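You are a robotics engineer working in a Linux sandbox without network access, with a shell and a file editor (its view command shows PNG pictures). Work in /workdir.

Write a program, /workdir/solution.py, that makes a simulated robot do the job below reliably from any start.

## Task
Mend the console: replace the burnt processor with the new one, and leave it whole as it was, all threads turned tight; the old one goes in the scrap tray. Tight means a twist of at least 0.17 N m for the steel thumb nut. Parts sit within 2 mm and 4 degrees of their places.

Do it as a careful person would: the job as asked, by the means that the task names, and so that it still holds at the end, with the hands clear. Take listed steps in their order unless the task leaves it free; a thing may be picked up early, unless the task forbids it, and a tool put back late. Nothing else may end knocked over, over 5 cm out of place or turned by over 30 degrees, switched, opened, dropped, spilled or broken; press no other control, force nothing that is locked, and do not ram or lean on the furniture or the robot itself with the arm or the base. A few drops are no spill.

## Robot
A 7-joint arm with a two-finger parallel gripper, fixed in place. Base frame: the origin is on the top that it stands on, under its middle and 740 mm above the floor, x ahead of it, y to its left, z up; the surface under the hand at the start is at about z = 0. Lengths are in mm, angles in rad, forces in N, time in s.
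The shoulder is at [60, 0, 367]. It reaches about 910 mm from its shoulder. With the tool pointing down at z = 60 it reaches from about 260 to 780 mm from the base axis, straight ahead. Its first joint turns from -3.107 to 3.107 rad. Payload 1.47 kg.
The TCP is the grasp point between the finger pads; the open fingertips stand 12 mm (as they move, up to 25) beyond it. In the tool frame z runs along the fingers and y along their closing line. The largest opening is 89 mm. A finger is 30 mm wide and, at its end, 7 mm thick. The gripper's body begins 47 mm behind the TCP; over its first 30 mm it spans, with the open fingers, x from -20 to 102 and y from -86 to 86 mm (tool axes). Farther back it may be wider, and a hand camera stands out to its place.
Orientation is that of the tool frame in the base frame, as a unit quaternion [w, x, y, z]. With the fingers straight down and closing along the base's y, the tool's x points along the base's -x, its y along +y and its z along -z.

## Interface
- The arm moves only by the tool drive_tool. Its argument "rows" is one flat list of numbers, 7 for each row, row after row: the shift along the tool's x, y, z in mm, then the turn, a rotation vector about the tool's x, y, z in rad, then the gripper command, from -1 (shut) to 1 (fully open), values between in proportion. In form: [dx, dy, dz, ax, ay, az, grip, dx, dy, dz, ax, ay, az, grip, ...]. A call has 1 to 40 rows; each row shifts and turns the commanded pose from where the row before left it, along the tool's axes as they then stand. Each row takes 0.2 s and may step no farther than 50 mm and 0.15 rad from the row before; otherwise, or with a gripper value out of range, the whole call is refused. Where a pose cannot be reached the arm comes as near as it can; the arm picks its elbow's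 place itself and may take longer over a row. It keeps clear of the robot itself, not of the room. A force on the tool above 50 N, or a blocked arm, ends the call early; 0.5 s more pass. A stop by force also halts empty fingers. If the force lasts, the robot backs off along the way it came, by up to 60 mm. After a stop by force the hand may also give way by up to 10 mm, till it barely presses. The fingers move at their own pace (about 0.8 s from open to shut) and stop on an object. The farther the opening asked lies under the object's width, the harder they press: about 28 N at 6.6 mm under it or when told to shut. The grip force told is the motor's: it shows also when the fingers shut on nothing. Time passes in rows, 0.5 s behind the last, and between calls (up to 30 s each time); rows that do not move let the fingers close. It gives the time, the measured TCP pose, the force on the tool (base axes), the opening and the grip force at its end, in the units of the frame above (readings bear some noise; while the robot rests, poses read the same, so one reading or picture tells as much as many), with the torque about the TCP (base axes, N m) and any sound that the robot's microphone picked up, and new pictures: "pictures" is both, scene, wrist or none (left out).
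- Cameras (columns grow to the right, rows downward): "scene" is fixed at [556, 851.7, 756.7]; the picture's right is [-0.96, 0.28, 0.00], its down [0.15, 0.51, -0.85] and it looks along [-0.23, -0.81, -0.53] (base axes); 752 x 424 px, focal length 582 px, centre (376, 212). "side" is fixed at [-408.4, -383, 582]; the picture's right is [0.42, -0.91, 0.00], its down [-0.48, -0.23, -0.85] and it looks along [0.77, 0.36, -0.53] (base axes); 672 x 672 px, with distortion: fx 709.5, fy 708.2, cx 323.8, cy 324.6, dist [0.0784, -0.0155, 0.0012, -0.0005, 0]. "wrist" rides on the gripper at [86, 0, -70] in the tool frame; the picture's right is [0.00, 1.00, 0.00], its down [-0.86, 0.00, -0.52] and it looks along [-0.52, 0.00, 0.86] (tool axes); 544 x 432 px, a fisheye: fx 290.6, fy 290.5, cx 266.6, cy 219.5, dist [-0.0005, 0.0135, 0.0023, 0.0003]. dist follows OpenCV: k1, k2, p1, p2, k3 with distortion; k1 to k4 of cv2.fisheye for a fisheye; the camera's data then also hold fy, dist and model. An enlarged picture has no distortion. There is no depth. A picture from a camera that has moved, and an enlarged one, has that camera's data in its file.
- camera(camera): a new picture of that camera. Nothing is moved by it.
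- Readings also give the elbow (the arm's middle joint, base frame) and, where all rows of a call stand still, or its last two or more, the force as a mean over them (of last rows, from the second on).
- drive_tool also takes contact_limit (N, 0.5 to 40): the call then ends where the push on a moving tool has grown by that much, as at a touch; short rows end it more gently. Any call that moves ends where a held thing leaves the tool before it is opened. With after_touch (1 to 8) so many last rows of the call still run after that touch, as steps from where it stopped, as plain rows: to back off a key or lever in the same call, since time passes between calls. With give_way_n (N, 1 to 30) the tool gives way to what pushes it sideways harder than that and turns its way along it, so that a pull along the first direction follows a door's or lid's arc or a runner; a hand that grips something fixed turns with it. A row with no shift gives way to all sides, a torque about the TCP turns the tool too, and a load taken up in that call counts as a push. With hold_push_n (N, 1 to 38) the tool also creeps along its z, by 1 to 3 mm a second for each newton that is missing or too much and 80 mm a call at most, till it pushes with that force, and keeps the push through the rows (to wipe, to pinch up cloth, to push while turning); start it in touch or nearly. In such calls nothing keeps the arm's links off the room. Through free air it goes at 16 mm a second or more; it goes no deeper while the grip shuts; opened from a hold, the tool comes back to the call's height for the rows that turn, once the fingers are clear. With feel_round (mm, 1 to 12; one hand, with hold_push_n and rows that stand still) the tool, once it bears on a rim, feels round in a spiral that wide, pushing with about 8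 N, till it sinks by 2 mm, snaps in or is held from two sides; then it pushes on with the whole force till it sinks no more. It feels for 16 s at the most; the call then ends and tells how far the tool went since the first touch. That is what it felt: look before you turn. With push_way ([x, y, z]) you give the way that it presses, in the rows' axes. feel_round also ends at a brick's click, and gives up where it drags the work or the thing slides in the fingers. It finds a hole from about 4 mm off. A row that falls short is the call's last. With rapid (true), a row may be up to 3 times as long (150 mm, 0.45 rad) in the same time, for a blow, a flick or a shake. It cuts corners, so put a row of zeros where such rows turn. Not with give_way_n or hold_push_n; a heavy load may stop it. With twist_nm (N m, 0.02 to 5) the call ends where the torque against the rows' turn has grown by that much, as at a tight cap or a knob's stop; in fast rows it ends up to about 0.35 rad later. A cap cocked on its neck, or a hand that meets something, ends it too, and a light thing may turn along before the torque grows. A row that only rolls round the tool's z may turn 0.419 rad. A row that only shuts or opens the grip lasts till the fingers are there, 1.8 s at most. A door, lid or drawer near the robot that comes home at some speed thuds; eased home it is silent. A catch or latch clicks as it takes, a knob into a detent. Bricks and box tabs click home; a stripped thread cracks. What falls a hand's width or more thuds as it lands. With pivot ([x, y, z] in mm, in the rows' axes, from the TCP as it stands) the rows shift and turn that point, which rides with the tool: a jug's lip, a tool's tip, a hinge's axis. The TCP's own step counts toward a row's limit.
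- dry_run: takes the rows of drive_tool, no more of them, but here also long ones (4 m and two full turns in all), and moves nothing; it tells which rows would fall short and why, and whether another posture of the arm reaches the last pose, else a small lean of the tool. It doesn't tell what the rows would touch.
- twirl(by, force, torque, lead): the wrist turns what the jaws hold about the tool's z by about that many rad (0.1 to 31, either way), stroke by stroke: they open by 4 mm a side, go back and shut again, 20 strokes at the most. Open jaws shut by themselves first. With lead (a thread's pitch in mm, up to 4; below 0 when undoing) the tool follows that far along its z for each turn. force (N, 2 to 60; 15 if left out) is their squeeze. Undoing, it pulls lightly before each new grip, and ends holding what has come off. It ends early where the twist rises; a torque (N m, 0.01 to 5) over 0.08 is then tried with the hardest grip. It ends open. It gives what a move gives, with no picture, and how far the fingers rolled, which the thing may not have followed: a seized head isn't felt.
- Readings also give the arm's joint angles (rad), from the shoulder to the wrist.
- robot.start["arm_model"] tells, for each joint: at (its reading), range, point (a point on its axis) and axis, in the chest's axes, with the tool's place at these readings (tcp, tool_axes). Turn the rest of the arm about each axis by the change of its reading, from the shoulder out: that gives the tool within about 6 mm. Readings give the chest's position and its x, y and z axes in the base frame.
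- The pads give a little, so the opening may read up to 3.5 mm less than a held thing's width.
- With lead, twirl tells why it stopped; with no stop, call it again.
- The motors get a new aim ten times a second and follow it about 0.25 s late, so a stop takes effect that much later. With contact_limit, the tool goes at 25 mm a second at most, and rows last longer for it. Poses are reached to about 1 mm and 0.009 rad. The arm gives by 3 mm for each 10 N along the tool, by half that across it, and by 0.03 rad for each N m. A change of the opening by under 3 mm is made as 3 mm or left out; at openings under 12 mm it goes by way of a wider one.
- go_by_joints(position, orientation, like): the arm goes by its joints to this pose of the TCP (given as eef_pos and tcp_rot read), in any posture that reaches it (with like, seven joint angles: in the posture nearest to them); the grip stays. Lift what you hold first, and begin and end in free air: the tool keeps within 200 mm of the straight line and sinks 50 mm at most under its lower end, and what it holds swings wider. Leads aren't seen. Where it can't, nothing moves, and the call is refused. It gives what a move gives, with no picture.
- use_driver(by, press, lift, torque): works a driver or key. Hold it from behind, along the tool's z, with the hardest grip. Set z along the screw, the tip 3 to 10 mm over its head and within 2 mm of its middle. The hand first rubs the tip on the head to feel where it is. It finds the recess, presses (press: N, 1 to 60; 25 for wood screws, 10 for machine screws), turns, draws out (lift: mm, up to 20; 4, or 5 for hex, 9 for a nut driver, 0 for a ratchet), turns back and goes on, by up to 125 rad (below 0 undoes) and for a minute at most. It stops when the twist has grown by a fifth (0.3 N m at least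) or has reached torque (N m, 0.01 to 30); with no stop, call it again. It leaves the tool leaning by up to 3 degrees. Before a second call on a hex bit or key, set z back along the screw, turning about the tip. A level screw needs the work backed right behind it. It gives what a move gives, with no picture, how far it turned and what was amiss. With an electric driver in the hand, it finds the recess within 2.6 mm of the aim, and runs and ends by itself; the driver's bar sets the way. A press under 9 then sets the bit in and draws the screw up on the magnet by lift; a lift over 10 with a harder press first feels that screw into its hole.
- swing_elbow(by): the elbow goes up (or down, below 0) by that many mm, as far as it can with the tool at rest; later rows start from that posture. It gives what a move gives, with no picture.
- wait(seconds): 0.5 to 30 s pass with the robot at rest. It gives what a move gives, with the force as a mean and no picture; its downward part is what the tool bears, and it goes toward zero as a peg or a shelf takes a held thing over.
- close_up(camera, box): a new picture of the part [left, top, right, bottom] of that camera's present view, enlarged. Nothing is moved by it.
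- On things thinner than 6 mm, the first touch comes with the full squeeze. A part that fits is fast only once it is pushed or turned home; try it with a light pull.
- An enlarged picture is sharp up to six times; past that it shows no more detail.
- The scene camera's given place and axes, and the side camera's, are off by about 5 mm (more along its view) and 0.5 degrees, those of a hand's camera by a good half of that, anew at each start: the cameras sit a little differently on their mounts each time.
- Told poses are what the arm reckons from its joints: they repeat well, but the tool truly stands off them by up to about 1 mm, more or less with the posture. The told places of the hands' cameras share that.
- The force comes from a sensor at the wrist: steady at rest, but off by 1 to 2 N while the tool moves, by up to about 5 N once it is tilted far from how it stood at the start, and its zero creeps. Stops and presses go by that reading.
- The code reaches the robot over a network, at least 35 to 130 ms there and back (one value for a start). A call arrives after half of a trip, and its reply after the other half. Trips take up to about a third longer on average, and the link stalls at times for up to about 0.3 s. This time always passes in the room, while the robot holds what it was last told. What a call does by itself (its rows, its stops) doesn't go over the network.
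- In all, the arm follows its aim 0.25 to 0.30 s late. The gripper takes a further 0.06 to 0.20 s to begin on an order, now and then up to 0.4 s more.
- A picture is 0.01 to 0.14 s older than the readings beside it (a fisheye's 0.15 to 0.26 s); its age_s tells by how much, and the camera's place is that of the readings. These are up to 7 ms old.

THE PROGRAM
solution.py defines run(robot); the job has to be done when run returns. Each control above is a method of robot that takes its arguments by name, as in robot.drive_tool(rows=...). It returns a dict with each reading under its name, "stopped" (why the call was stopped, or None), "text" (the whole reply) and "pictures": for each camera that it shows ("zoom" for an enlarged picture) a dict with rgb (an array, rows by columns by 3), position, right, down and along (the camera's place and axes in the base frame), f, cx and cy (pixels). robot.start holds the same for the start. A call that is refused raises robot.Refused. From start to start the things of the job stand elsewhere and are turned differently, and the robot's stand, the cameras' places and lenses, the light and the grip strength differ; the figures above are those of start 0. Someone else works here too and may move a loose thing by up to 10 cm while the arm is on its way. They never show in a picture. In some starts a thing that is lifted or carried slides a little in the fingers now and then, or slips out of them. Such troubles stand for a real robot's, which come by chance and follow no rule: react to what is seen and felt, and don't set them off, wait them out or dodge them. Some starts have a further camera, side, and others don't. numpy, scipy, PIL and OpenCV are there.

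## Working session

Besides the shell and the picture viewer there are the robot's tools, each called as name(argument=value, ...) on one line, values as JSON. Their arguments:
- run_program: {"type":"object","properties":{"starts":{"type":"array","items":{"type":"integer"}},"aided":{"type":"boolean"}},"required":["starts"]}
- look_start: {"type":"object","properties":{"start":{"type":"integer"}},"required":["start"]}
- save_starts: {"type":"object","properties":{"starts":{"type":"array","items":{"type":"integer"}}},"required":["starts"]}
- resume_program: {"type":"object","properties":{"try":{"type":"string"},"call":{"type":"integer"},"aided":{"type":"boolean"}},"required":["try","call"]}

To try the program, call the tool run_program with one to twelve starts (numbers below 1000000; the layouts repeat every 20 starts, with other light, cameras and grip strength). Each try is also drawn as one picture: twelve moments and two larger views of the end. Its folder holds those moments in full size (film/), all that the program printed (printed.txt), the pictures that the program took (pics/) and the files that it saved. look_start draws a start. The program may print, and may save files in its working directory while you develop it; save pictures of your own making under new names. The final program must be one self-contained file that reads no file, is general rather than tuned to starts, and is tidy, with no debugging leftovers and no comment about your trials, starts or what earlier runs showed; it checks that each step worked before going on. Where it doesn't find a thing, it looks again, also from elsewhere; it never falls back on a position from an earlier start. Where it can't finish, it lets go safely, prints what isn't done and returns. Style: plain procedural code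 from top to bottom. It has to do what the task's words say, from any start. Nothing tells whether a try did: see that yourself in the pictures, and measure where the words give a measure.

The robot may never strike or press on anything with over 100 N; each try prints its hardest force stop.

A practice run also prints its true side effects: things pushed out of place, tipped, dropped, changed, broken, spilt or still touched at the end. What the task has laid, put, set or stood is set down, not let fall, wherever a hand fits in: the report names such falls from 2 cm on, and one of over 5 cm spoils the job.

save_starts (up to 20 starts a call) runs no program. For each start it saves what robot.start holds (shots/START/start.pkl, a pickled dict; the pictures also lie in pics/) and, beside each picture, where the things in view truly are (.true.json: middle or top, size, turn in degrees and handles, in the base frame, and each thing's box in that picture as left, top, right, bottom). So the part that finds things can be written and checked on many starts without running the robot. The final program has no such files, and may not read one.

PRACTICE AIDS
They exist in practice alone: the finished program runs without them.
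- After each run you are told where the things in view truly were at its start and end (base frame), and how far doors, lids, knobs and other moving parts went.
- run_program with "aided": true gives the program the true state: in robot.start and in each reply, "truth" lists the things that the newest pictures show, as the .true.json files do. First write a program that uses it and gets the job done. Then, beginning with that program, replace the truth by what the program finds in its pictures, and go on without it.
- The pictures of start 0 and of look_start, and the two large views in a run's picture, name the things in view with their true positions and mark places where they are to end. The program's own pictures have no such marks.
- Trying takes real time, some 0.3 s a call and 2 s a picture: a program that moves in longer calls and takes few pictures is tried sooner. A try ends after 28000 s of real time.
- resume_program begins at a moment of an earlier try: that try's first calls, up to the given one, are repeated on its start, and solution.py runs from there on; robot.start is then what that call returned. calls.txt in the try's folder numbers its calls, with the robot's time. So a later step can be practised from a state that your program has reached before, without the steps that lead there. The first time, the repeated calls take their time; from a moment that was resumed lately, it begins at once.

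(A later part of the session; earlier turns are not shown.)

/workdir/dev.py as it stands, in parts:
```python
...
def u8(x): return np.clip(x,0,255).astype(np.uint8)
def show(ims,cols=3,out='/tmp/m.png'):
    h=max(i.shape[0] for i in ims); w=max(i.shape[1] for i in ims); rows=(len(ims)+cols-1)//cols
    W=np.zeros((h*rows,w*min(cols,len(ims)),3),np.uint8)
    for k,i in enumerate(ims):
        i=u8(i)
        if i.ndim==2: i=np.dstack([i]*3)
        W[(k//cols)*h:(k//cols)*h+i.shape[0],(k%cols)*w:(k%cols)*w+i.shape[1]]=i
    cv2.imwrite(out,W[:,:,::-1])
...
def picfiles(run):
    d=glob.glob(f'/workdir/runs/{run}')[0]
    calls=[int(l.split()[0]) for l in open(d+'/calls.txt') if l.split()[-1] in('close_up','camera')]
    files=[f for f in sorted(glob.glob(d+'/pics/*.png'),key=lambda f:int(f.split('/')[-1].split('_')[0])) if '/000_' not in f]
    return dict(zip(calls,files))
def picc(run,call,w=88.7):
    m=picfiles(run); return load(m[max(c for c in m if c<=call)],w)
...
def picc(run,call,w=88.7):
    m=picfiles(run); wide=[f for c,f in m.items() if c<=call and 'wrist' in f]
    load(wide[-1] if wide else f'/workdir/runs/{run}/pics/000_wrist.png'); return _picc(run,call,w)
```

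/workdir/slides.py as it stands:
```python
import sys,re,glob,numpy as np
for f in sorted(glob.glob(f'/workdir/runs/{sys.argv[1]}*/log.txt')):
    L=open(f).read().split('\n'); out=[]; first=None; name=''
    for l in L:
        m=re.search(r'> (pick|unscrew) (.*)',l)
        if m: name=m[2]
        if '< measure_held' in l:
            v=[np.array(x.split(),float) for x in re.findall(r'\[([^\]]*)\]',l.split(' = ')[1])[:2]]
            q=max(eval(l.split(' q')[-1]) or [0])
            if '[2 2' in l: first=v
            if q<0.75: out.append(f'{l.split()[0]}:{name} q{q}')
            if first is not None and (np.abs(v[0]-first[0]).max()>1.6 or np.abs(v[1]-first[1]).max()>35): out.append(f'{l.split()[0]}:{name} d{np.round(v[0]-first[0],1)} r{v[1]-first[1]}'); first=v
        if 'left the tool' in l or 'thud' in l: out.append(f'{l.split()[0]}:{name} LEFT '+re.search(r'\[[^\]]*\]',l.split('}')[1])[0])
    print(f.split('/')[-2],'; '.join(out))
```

```bash
cd /workdir && python3 slides.py 011; python3 slides.py 009; grep -v "< sight console\|< sight_on\|line_up" runs/011_start31/log.txt | cut -c1-250 | awk '/> scrap/{f=1} f' | head -50
```

```text
011_start23 191:fan LEFT [328.6, -126.7, 107.7]; 241:heat sink q0.61; 241:heat sink d[0.4 0.  7.1] r[ 3. 19.  1.]; 275:burnt processor d[-0.3 -0.3  3.1] r[-5. 23. -1.]; 278:burnt processor LEFT [214.0, -264.9, 80.1]; 448:first nut d[ 1.8 -0.  -1.6] r[0. 1. 0.]
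011_start28 
011_start30 
011_start31 219:heat sink LEFT [343.4, -102.7, 113.9]; 274:burnt processor LEFT [250.7, -276.0, 139.6]
011_start32 
011_start33 70:first nut d[ 0.3  1.  -2. ] r[0. 1. 0.]; 128:second nut d[-2.9  1.2  0.8] r[0. 0. 0.]
011_start34 83:first nut d[-1.   1.7  0. ] r[0. 1. 0.]; 150:second nut d[-2.7  1.2  1.5] r[ 0. -1.  0.]
011_start35 146:second nut d[ 1.   1.8 -0.3] r[0. 0. 0.]
011_start36 75:first nut d[ 1.6  1.6 -0.4] r[1. 0. 0.]
011_start37 
011_start38 257:burnt processor d[-0.3  0.  -1.2] r[-44.  -7.   8.]; 270:burnt processor d[-0.4  1.5  0.6] r[-27. -36.   2.]
011_start39 159:fan LEFT [319.1, -65.9, 117.3]; 180:fan d[ 0.  -0.2  6.6] r[-1.  0.  3.]; 211:heat sink d[0.1 0.4 5.6] r[ 6. -8.  2.]
009_start0 181:fan LEFT [276.4, 175.4, 112.3]
009_start18 81:first nut d[ 3.3  0.1 -1.9] r[0. 0. 0.]; 143:second nut d[ 0.2 -0.1  1.7] r[ 0. -1.  0.]
009_start6 76:first nut d[-1.6  1.4  1. ] r[ 0. -1.  0.]; 311:new processor q0.72; 317:new processor q0.64; 322:new processor q0.66
009_start8 
 245  709.4 > scrap burnt processor
 245  709.4 .> pick burnt processor
 250  716.1 ...< locate burnt processor = P(342.8,-102.7,20.1 y43.0 t0.4) q[1.0, 1.0, 1.0] T[342.0, -103.0, 25.0]y-137.0t0
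 262  732.8 ...< lower 20.08 4 = 0.08 H(343.0,-102.6,44.2 h43.2 l-0.0) F[0.0, -0.1, 0.5] 
 262  732.8 ..< reach_for burnt processor = P(342.8,-102.7,20.1 y43.0 t0.4) 
 265  735.6 ...< measure_held [2 2 0.20] = True [-0.03  0.39 24.02] [-1. -6. -1.] w44.0 q[0.9]
 266  740.3 ...< lower -95.90 6 = 0.40 H(342.7,-102.8,140.4 h43.2 l-0.0) F[0.0, 0.2, 0.2] [0.32 96.39 0.01]
 266  740.3 ..< lift burnt processor P(342.8,-102.7,20.1 y43.0 t0.4) = True 
 266  740.3 .< pick burnt processor = True 
 266  740.3 .> put_in_tray burnt processor
 269  743.0 ...< sight tray P(439.1,-88.0,-0.0 y134.9 t0.0) = None q[0.26, 0.41, 0.25, 0.27, 0.23, 0.36]
 273  746.7 ....< sight tray P(245.0,-278.7,0.0 y52.6 t0.0) = P(245.2,-278.1,0.0 y53.9 t0.0) q[0.81, 0.7, 0.81]
 273  746.7 ...< spot_in tray = P(245.2,-278.1,0.0 y53.9 t0.0) 
 274  750.0 ...! drive_tool {} [250.7, -276.0, 139.6] w0.0 F[0.1, 0.6, -0.1] j[-0.3 -1.7] stopped in row 13: the held thing left the tool; the commanded pose is now the measured one
 276  751.1 ...< sight tray P(245.2,-278.1,0.0 y53.9 t0.0) = P(244.8,-278.6,-0.0 y54.2 t0.0) q[0.99, 0.99, 0.99]
 276  751.1 ..< locate tray = P(244.8,-278.6,-0.0 y54.2 t0.0) q[0.99, 0.99, 0.99] T[244.0, -278.0, 4.0]y54.0tNone T[244.0, -278.0, 11.0]y-126.0t0
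 276  751.1 .< put_in_tray burnt processor = None 
 279  753.5 ..< sight tray P(244.8,-278.6,-0.0 y54.2 t0.0) = P(244.7,-278.4,-0.0 y54.2 t0.0) q[0.99, 0.99, 0.99]
 279  753.5 .< locate tray = P(244.7,-278.4,-0.0 y54.2 t0.0) q[0.99, 0.99, 0.99] T[244.0, -278.0, 4.0]y54.0tNone T[244.0, -278.0, 11.0]y-126.0t0
 282  756.0 ..< sight burnt processor P(251.0,-276.4,0.0 y43.0 t0.0) = P(227.0,-283.1,-0.0 y-69.2 t0.0) q[0.41, 0.45, 0.45, 0.41, 0.65, 0.65]
 285  762.1 ..< sight burnt processor P(227.0,-283.1,-0.0 y-69.2 t0.0) = None q[0.39, 0.36, 0.39, 0.48, 0.48, 0.18]
 289  765.4 ...< sight burnt processor P(350.6,-86.9,3.0 y49.6 t0.0) = None q[0.46, 0.5, 0.33, 0.26, 0.34, 0.27]
 291  767.1 ...< sight burnt processor P(242.3,-255.4,3.0 y56.3 t0.0) = None q[0.42, 0.4, 0.46, 0.43, 0.4, 0.38]
 293  769.3 ...< sight burnt processor P(343.3,-93.7,3.0 y49.6 t0.0) = None q[0.44, 0.33, 0.47, 0.46, 0.5, 0.51]
 295  771.3 ...< sight burnt processor P(339.8,-110.6,18.0 y49.6 t0.0) = P(340.2,-109.1,17.3 y132.0 t1.1) q[0.62, 0.62, 0.36, 0.27, 0.29, 0.26]
 295  771.3 ..< spot_in burnt processor = P(340.2,-109.1,17.3 y132.0 t1.1) 
 298  777.9 ..< sight burnt processor P(340.2,-109.1,17.3 y132.0 t1.1) = None q[0.42, 0.44, 0.55, 0.54, 0.49, 0.56]
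 302  781.5 ...< sight burnt processor P(347.7,-99.4,3.0 y42.8 t0.0) = P(349.0,-97.0,0.0 y42.9 t0.0) q[0.61, 0.58, 0.52, 0.58, 0.66, 0.66]
 302  781.5 ..< spot_in burnt processor = P(349.0,-97.0,0.0 y42.9 t0.0) 
 302  781.5 .< locate burnt processor = P(349.0,-97.0,0.0 y42.9 t0.0) q[0.61, 0.58, 0.52, 0.58, 0.66, 0.66] T[227.0, -283.0, 17.0]y-69.0t156
 302  781.5 .> pick burnt processor
 305  790.1 ....< sight burnt processor P(349.0,-97.0,0.0 y42.9 t0.0) = P(336.8,-108.4,0.0 y42.9 t0.0) q[0.54, 0.54, 0.43, 0.56, 0.65, 0.66]
 305  790.1 ...< locate burnt processor = P(336.8,-108.4,0.0 y42.9 t0.0) q[0.54, 0.54, 0.43, 0.56, 0.65, 0.66] T[227.0, -283.0, 17.0]y-69.0t156
 310  800.1 ....! drive_tool {'contact_limit': 4} [336.6, -107.9, 38.5] w54.1 F[-0.3, 0.6, 1.5] j[-0.  -1.3] stopped in row 4: the force on the tool changed by as much as was asked; the commanded pose now lies on the row's line, as far along as the t
 310  800.1 ...< lower 19.40 4 = 14.10 H(336.6,-107.9,38.5 h43.2 l0.0) F[-0.3, 0.6, 1.5] 
 314  803.7 ....< sight burnt processor P(336.8,-108.4,0.0 y42.9 t0.0) = P(337.7,-107.4,0.0 y42.9 t0.0) q[0.58, 0.53, 0.59, 0.46, 0.63, 0.63]
 314  803.7 ...< locate burnt processor = P(337.7,-107.4,0.0 y42.9 t0.0) q[0.58, 0.53, 0.59, 0.46, 0.63, 0.63] T[227.0, -283.0, 17.0]y-69.0t156
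 326  825.7 ....! drive_tool {'contact_limit': 4} [338.5, -107.8, 39.0] w49.6 F[-1.0, -0.6, 6.6] j[0.  2.1] stopped in row 4: the force on the tool changed by as much as was asked; the commanded pose now lies on the row's line, as far along as the to
 326  825.7 ...< lower 19.90 4 = 14.60 H(338.5,-107.8,39.0 h-137.3 l0.0) F[-1.0, -0.6, 6.6] 
 330  834.3 ....< sight burnt processor P(337.7,-107.4,0.0 y42.9 t0.0) = P(337.8,-107.5,0.0 y42.9 t0.0) q[0.46, 0.38, 0.42, 0.39, 0.68, 0.66]
 330  834.3 ...< locate burnt processor = P(337.8,-107.5,0.0 y42.9 t0.0) q[0.46, 0.38, 0.42, 0.39, 0.68, 0.66] T[227.0, -283.0, 17.0]y-69.0t156
 342  851.0 ....! drive_tool {'contact_limit': 4} [339.0, -108.3, 39.1] w50.8 F[0.0, -0.5, 2.1] j[-0.  -1.3] stopped in row 4: the force on the tool changed by as much as was asked; the commanded pose now lies on the row's line, as far along as the t
 342  851.0 ...< lower 19.50 4 = 14.70 H(339.0,-108.3,39.1 h42.8 l-0.0) F[0.0, -0.5, 2.1] 
 346  854.8 ....< sight burnt processor P(337.8,-107.5,0.0 y42.9 t0.0) = P(337.8,-107.6,0.0 y42.8 t0.0) q[0.63, 0.61, 0.54, 0.63, 0.67, 0.67]
 346  854.8 ...< locate burnt processor = P(337.8,-107.6,0.0 y42.8 t0.0) q[0.63, 0.61, 0.54, 0.63, 0.67, 0.67] T[227.0, -283.0, 17.0]y-69.0t156
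 358  876.8 ....! drive_tool {'contact_limit': 4} [338.6, -107.9, 39.1] w50.8 F[0.2, -0.3, 1.0] j[0.  2.1] stopped in row 3: the force on the tool changed by as much as was asked; the commanded pose now lies on the row's line, as far along as the too
 358  876.8 ...< lower 19.50 4 = 14.70 H(338.6,-107.9,39.1 h-136.9 l-0.0) F[0.2, -0.3, 1.0] 
 359  878.2 > withdraw 
 360  879.6 < withdraw  = None 
```

```bash
cd /workdir && cat > /tmp/a.py <<'EOF'
exec(open('/workdir/dev.py').read())
run='011_start30'
m=picfiles(run)
print([ (c) for c in m if 205<c<285])
ims=[]
for c in (209,211,243,250,258,260):
    v=picc(run,c); ims.append(cv2.resize(u8(v['rgb']),(520,520)))
show(ims,3)
EOF
python3 /tmp/a.py
```

```text
[206, 209, 211, 223, 227, 230, 237, 240, 243, 251, 255, 257, 260, 262, 278, 280, 283]
```

View /tmp/m.png

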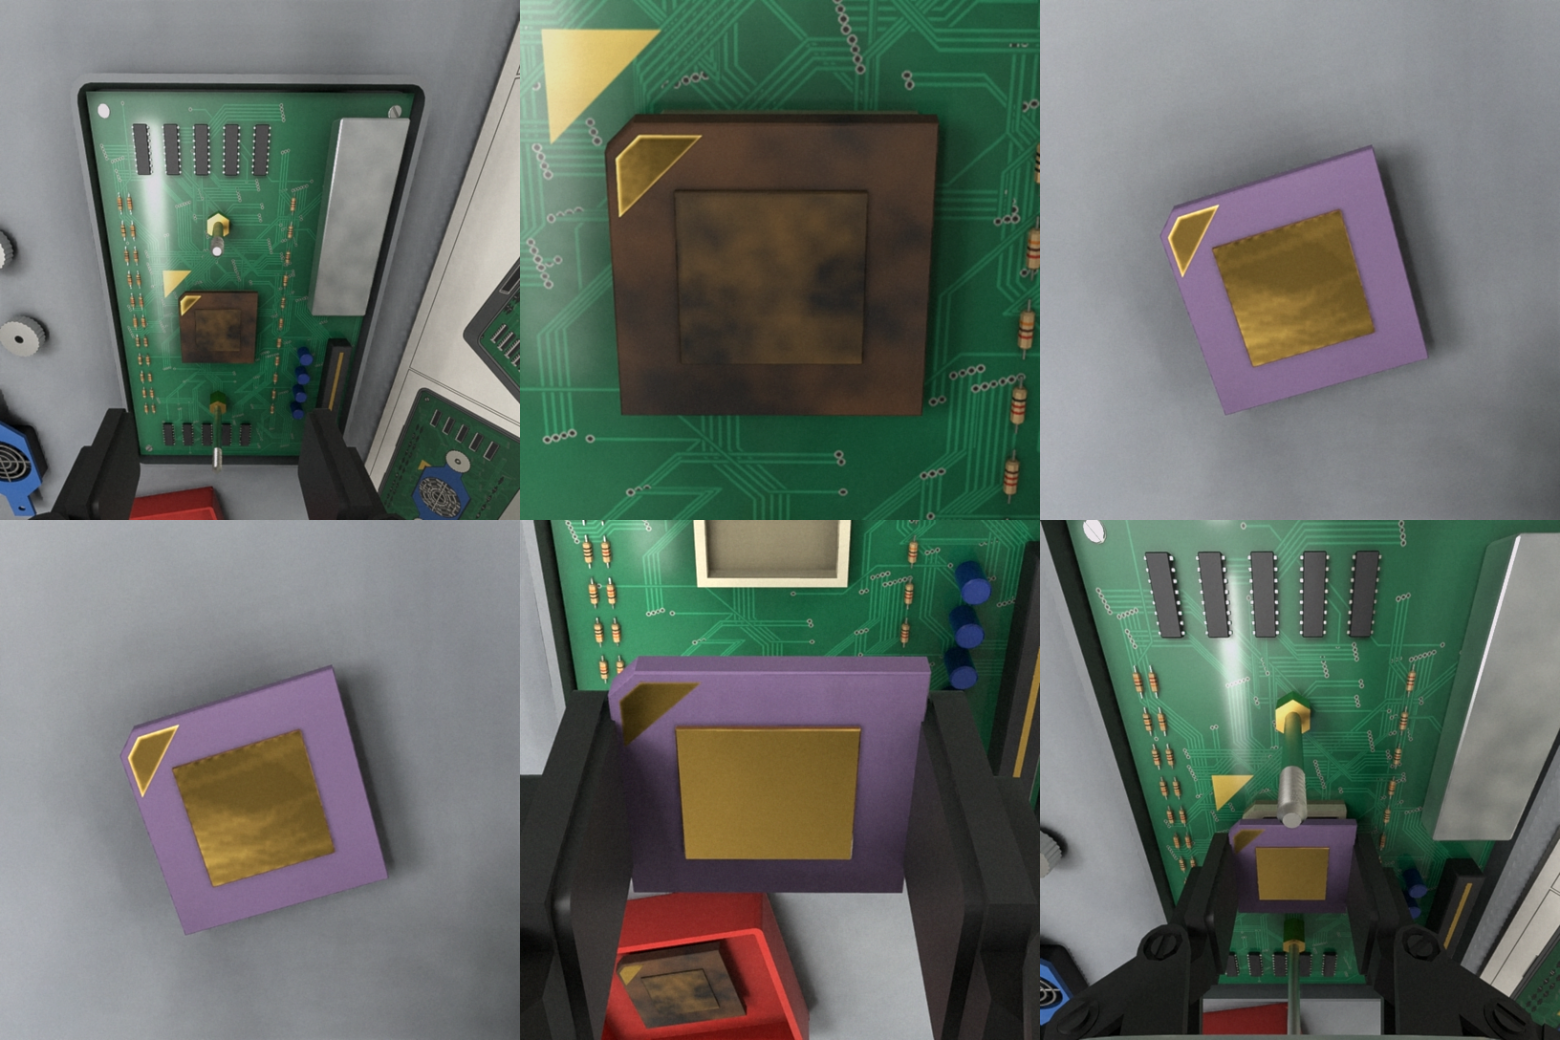

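```bash
cd /workdir && for f in runs/009_*/log.txt runs/011_*/log.txt; do echo "$f: $(grep -c '> search' $f) searches; $(grep '< spot_in' $f | awk '$1>40' | cut -c1-110 | tr '\n' ';' | cut -c1-400)"; done; cat > /tmp/b.py <<'EOF'
import re,glob,numpy as np
for f in sorted(glob.glob('/workdir/runs/01[01]_*/log.txt')+glob.glob('/workdir/runs/009_*/log.txt')):
    for l in open(f):
        if '< sight ' in l and 'console' not in l:
            p=re.findall(r'P\(([-\d.]+),([-\d.]+),[-\d.]+ y([-\d.]+)',l)
            if len(p)==2:
                a,b=np.array(p,float)
                if np.hypot(*(a-b)[:2])>8 and int(l.split()[0])>40: print(f.split('/')[-2],l[:130].strip())
EOF
python3 /tmp/b.py | head -30
```

```text
runs/009_start0/log.txt: 0 searches; 
runs/009_start18/log.txt: 0 searches; 
runs/009_start6/log.txt: 0 searches; 
runs/009_start8/log.txt: 0 searches; 
runs/011_start23/log.txt: 0 searches;  269  758.7 ...< spot_in tray = P(213.6,-266.5,-0.0 y112.6 t0.0) ;
runs/011_start28/log.txt: 0 searches; 
runs/011_start30/log.txt: 0 searches; 
runs/011_start31/log.txt: 0 searches;   43   84.5 .< spot_in tray = P(439.1,-88.0,-0.0 y134.9 t0.0) ; 273  746.7 ...< spot_in tray = P(245.2,-278.1,0.0 y53.9 t0.0) ; 295  771.3 ..< spot_in burnt processor = P(340.2,-109.1,17.3 y132.0 t1.1) ; 302  781.5 ..< spot_in burnt processor = P(349.0,-97.0,0.0 y42.9 t0.0) ;
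runs/011_start32/log.txt: 0 searches;  487 1147.8 ....< spot_in second nut = P(487.6,-107.7,-0.0 y-0.0 t0.0) ;
runs/011_start33/log.txt: 0 searches; 
runs/011_start34/log.txt: 0 searches; 
runs/011_start35/log.txt: 0 searches; 
runs/011_start36/log.txt: 0 searches; 
runs/011_start37/log.txt: 0 searches;  484 1225.8 ....< spot_in second nut = P(390.9,151.6,-0.0 y40.1 t0.0) ;
runs/011_start38/log.txt: 0 searches; 
runs/011_start39/log.txt: 0 searches;  245  719.8 ...< spot_in tray = P(234.5,-298.5,0.0 y51.5 t0.0) ;
009_start0 185  586.2 ..< sight fan P(275.9,175.7,0.0 y44.9 t0.0) = P(289.7,189.4,-0.0 y45.0 t0.0) q[0.21, 1.0, 0.41, 0.46, 1.0, 1.0]
011_start23 287  790.7 ..< sight burnt processor P(216.3,-267.5,0.0 y-67.5 t0.0) = P(234.9,-259.0,4.0 y-66.8 t0.0) q[0.61, 0.6, 0.6, 0.55, 0.
011_start31 282  756.0 ..< sight burnt processor P(251.0,-276.4,0.0 y43.0 t0.0) = P(227.0,-283.1,-0.0 y-69.2 t0.0) q[0.41, 0.45, 0.45, 0.41,
011_start31 305  790.1 ....< sight burnt processor P(349.0,-97.0,0.0 y42.9 t0.0) = P(336.8,-108.4,0.0 y42.9 t0.0) q[0.54, 0.54, 0.43, 0.56, 0
011_start39 168  600.6 ....< sight fan P(319.2,-66.0,55.1 y45.3 t0.0) = P(312.7,-60.3,55.1 y53.7 t0.0) q[0.2, 0.26, 0.26, 0.22, 0.22, 0.24]
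```

```bash
cd /workdir && awk '$1>=155 && $1<=186' runs/011_start39/log.txt | cut -c1-230; echo; awk '$1>=188 && $1<=200' runs/011_start23/log.txt | cut -c1-230; echo;  awk '$1>=216 && $1<=228' runs/011_start31/log.txt | cut -c1-230
```

```text
 155  587.5 ...< lower 19.54 4 = -0.36 H(319.1,-66.3,80.5 h45.4 l-0.3) F[0.2, 0.3, -0.1] 
 155  587.5 ..< reach_for fan = P(318.9,-66.0,55.4 y45.5 t0.1) 
 158  590.3 ...< measure_held [2 2 0.20] = True [ 0.13 -0.75 25.12] [5. 6. 1.] w50.3 q[0.98]
 159  592.4 ....! drive_tool {'contact_limit': 6} [319.1, -65.9, 117.3] w7.1 F[-0.2, 0.1, -0.4] j[-1.  -0.7] stopped in row 8: the held thing left the tool; the commanded pose is now the measured one
 159  592.4 ...< lower -59.50 6 = -22.70 H(319.1,-65.9,117.3 h45.6 l-0.1) F[-0.2, 0.1, -0.4] [0.79 37.05 0.00]
 161  595.7 ...< lower -22.90 6 = 0.70 H(319.2,-65.8,140.7 h45.6 l-0.1) F[0.4, 0.2, -0.2] 
 161  595.7 ..< lift fan P(318.9,-66.0,55.4 y45.5 t0.1) = False 
 161  595.7 .< pick fan = False 
 161  595.7 .> pick fan
 164  598.0 ....< sight console P(319.2,-66.0,0.1 y45.3 t0.0) = P(319.2,-66.1,0.0 y45.3 t0.0) q[0.84]
 166  599.3 ....< sight_on_seat fan = None q[0.25, 0.27, 0.28] T[314.0, -61.0, 63.0]y-127.0t0
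 168  600.6 ....< sight fan P(319.2,-66.0,55.1 y45.3 t0.0) = P(312.7,-60.3,55.1 y53.7 t0.0) q[0.2, 0.26, 0.26, 0.22, 0.22, 0.24]
 168  600.6 ...< locate fan = P(312.7,-60.3,55.1 y53.7 t0.0) q[0.2, 0.26, 0.26, 0.22, 0.22, 0.24] T[314.0, -61.0, 63.0]y-127.0t0
 172  607.0 ...< line_up H(312.7,-60.3,100.6 h53.7 l0.0) = None err [0.08 0.23 0.17] [ 5. -2. -2.]
 173  608.9 ...< lower 20.17 4 = 0.27 H(312.7,-60.2,80.9 h53.8 l-0.1) F[0.3, 0.0, -0.2] 
 173  608.9 ..< reach_for fan = P(312.7,-60.3,55.1 y53.7 t0.0) 
 176  611.7 ...< measure_held [2 2 0.20] = True [-0.57 -0.83 25.97] [  0.   3. -11.] w50.0 q[0.99]
 177  615.1 ...< lower -59.00 6 = -0.40 H(313.1,-59.5,139.6 h53.8 l-0.1) F[0.5, 0.6, -0.3] [9.68 58.62 0.16]
 177  615.1 ..< lift fan P(312.7,-60.3,55.1 y53.7 t0.0) = True 
 177  615.1 .< pick fan = True 
 177  615.1 .> park fan
 177  615.1 ..< free_place fan = P(475.9,92.0,0.0 y45.4 t0.0) 
 180  618.9 ...< measure_held  = True [-0.57 -1.03 32.54] [-1.  3. -8.] w50.0 q[0.2, 0.38, 0.42, 0.23, 0.94, 0.94]
 182  626.6 ....! drive_tool {'contact_limit': 3} [477.3, 92.0, 32.6] w50.0 F[0.4, 0.2, 0.5] j[-0.7 -1.3] stopped in row 9: the force on the tool changed by as much as was asked; the commanded pose now lies on the row's line, as f
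 182  626.6 ...< lower 18 3 = 6.50 H(477.3,92.0,32.6 h45.2 l-0.3) F[0.4, 0.2, 0.5] [222.82 -54.94 0.01]
 184  632.7 ...< lower -107.50 6 = 0.10 H(476.9,91.8,140.1 h45.2 l-0.3) F[0.3, 0.5, -0.3] 
 184  632.7 ..< set_down P(475.9,92.0,0.0 y45.4 t0.0) = True 
 184  632.7 .< park fan = None 

 190  636.7 ...< measure_held [2 2 0.20] = True [-0.21  0.1  25.  ] [-5. -1. -3.] w50.0 q[0.99]
 191  638.5 ....! drive_tool {'contact_limit': 6} [328.6, -126.7, 107.7] w21.8 F[-0.5, 0.0, -0.7] j[ 0.  -1.3] stopped in row 6: the held thing left the tool; the commanded pose is now the measured one
 191  638.5 ...< lower -59.70 6 = -32.30 H(328.6,-126.7,107.7 h48.3 l0.2) F[-0.5, 0.0, -0.7] [0.75 27.72 0.00]
 193  641.9 ...< lower -32.70 6 = 0.30 H(328.3,-126.3,140.3 h48.3 l0.2) F[-0.4, 0.2, -0.5] 
 193  641.9 ..< lift fan P(328.9,-126.7,55.3 y48.7 t0.0) = False 
 193  641.9 .< pick fan = False 
 193  641.9 .> pick fan
 196  644.3 ....< sight console P(329.2,-126.5,-0.0 y48.3 t0.0) = P(329.3,-126.7,-0.1 y48.3 t0.1) q[0.89]
 198  645.7 ....< sight_on_seat fan = P(329.2,-126.3,55.1 y48.3 t0.1) q[1.0, 1.0, 0.99] T[329.0, -127.0, 63.0]y-132.0t0
 198  645.7 ...< locate fan = P(329.2,-126.3,55.1 y48.3 t0.1) q[1.0, 1.0, 0.99] T[329.0, -127.0, 63.0]y-132.0t0

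 218  664.0 ...< measure_held [2 2 0.20] = True [-0.53  0.62 31.22] [-6. -2.  0.] w52.0 q[0.94]
 219  666.7 ....! drive_tool {'contact_limit': 6} [343.4, -102.7, 113.9] w24.8 F[0.2, 0.0, 0.4] j[-0.2 -1.1] stopped in row 11: the held thing left the tool; the commanded pose is now the measured one
 219  666.7 ...< lower -79.30 6 = -26.10 H(343.4,-102.7,113.9 h42.9 l0.1) F[0.2, 0.0, 0.4] [1.28 53.52 0.01]
 221  670.1 ...< lower -26.30 6 = 0.50 H(343.7,-102.6,140.5 h43.0 l0.1) F[0.1, 0.1, 0.1] 
 221  670.1 ..< lift heat sink P(342.9,-102.1,29.6 y43.0 t0.1) = False 
 221  670.1 .< pick heat sink = False 
 221  670.1 .> pick heat sink
 224  672.6 ....< sight console P(342.9,-102.3,0.2 y42.8 t0.0) = P(343.0,-102.6,0.0 y42.8 t0.0) q[0.9]
 226  673.9 ....< sight_on_seat heat sink = P(342.8,-102.3,29.6 y42.5 t0.0) q[0.99, 0.99, 0.74] T[342.0, -102.0, 48.0]y-137.0t0
 226  673.9 ...< locate heat sink = P(342.8,-102.3,29.6 y42.5 t0.0) q[0.99, 0.99, 0.74] T[342.0, -102.0, 48.0]y-137.0t0
```

```bash
cd /workdir && cat > /tmp/a.py <<'EOF'
exec(open('/workdir/dev.py').read())
run='011_start31'
ims=[]
for c in (279,282,285):
    v=picc(run,c); ims.append(cv2.resize(u8(v['rgb']),(480,480)))
show(ims,3)
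EOF
python3 /tmp/a.py
```

```text
(no output)
```

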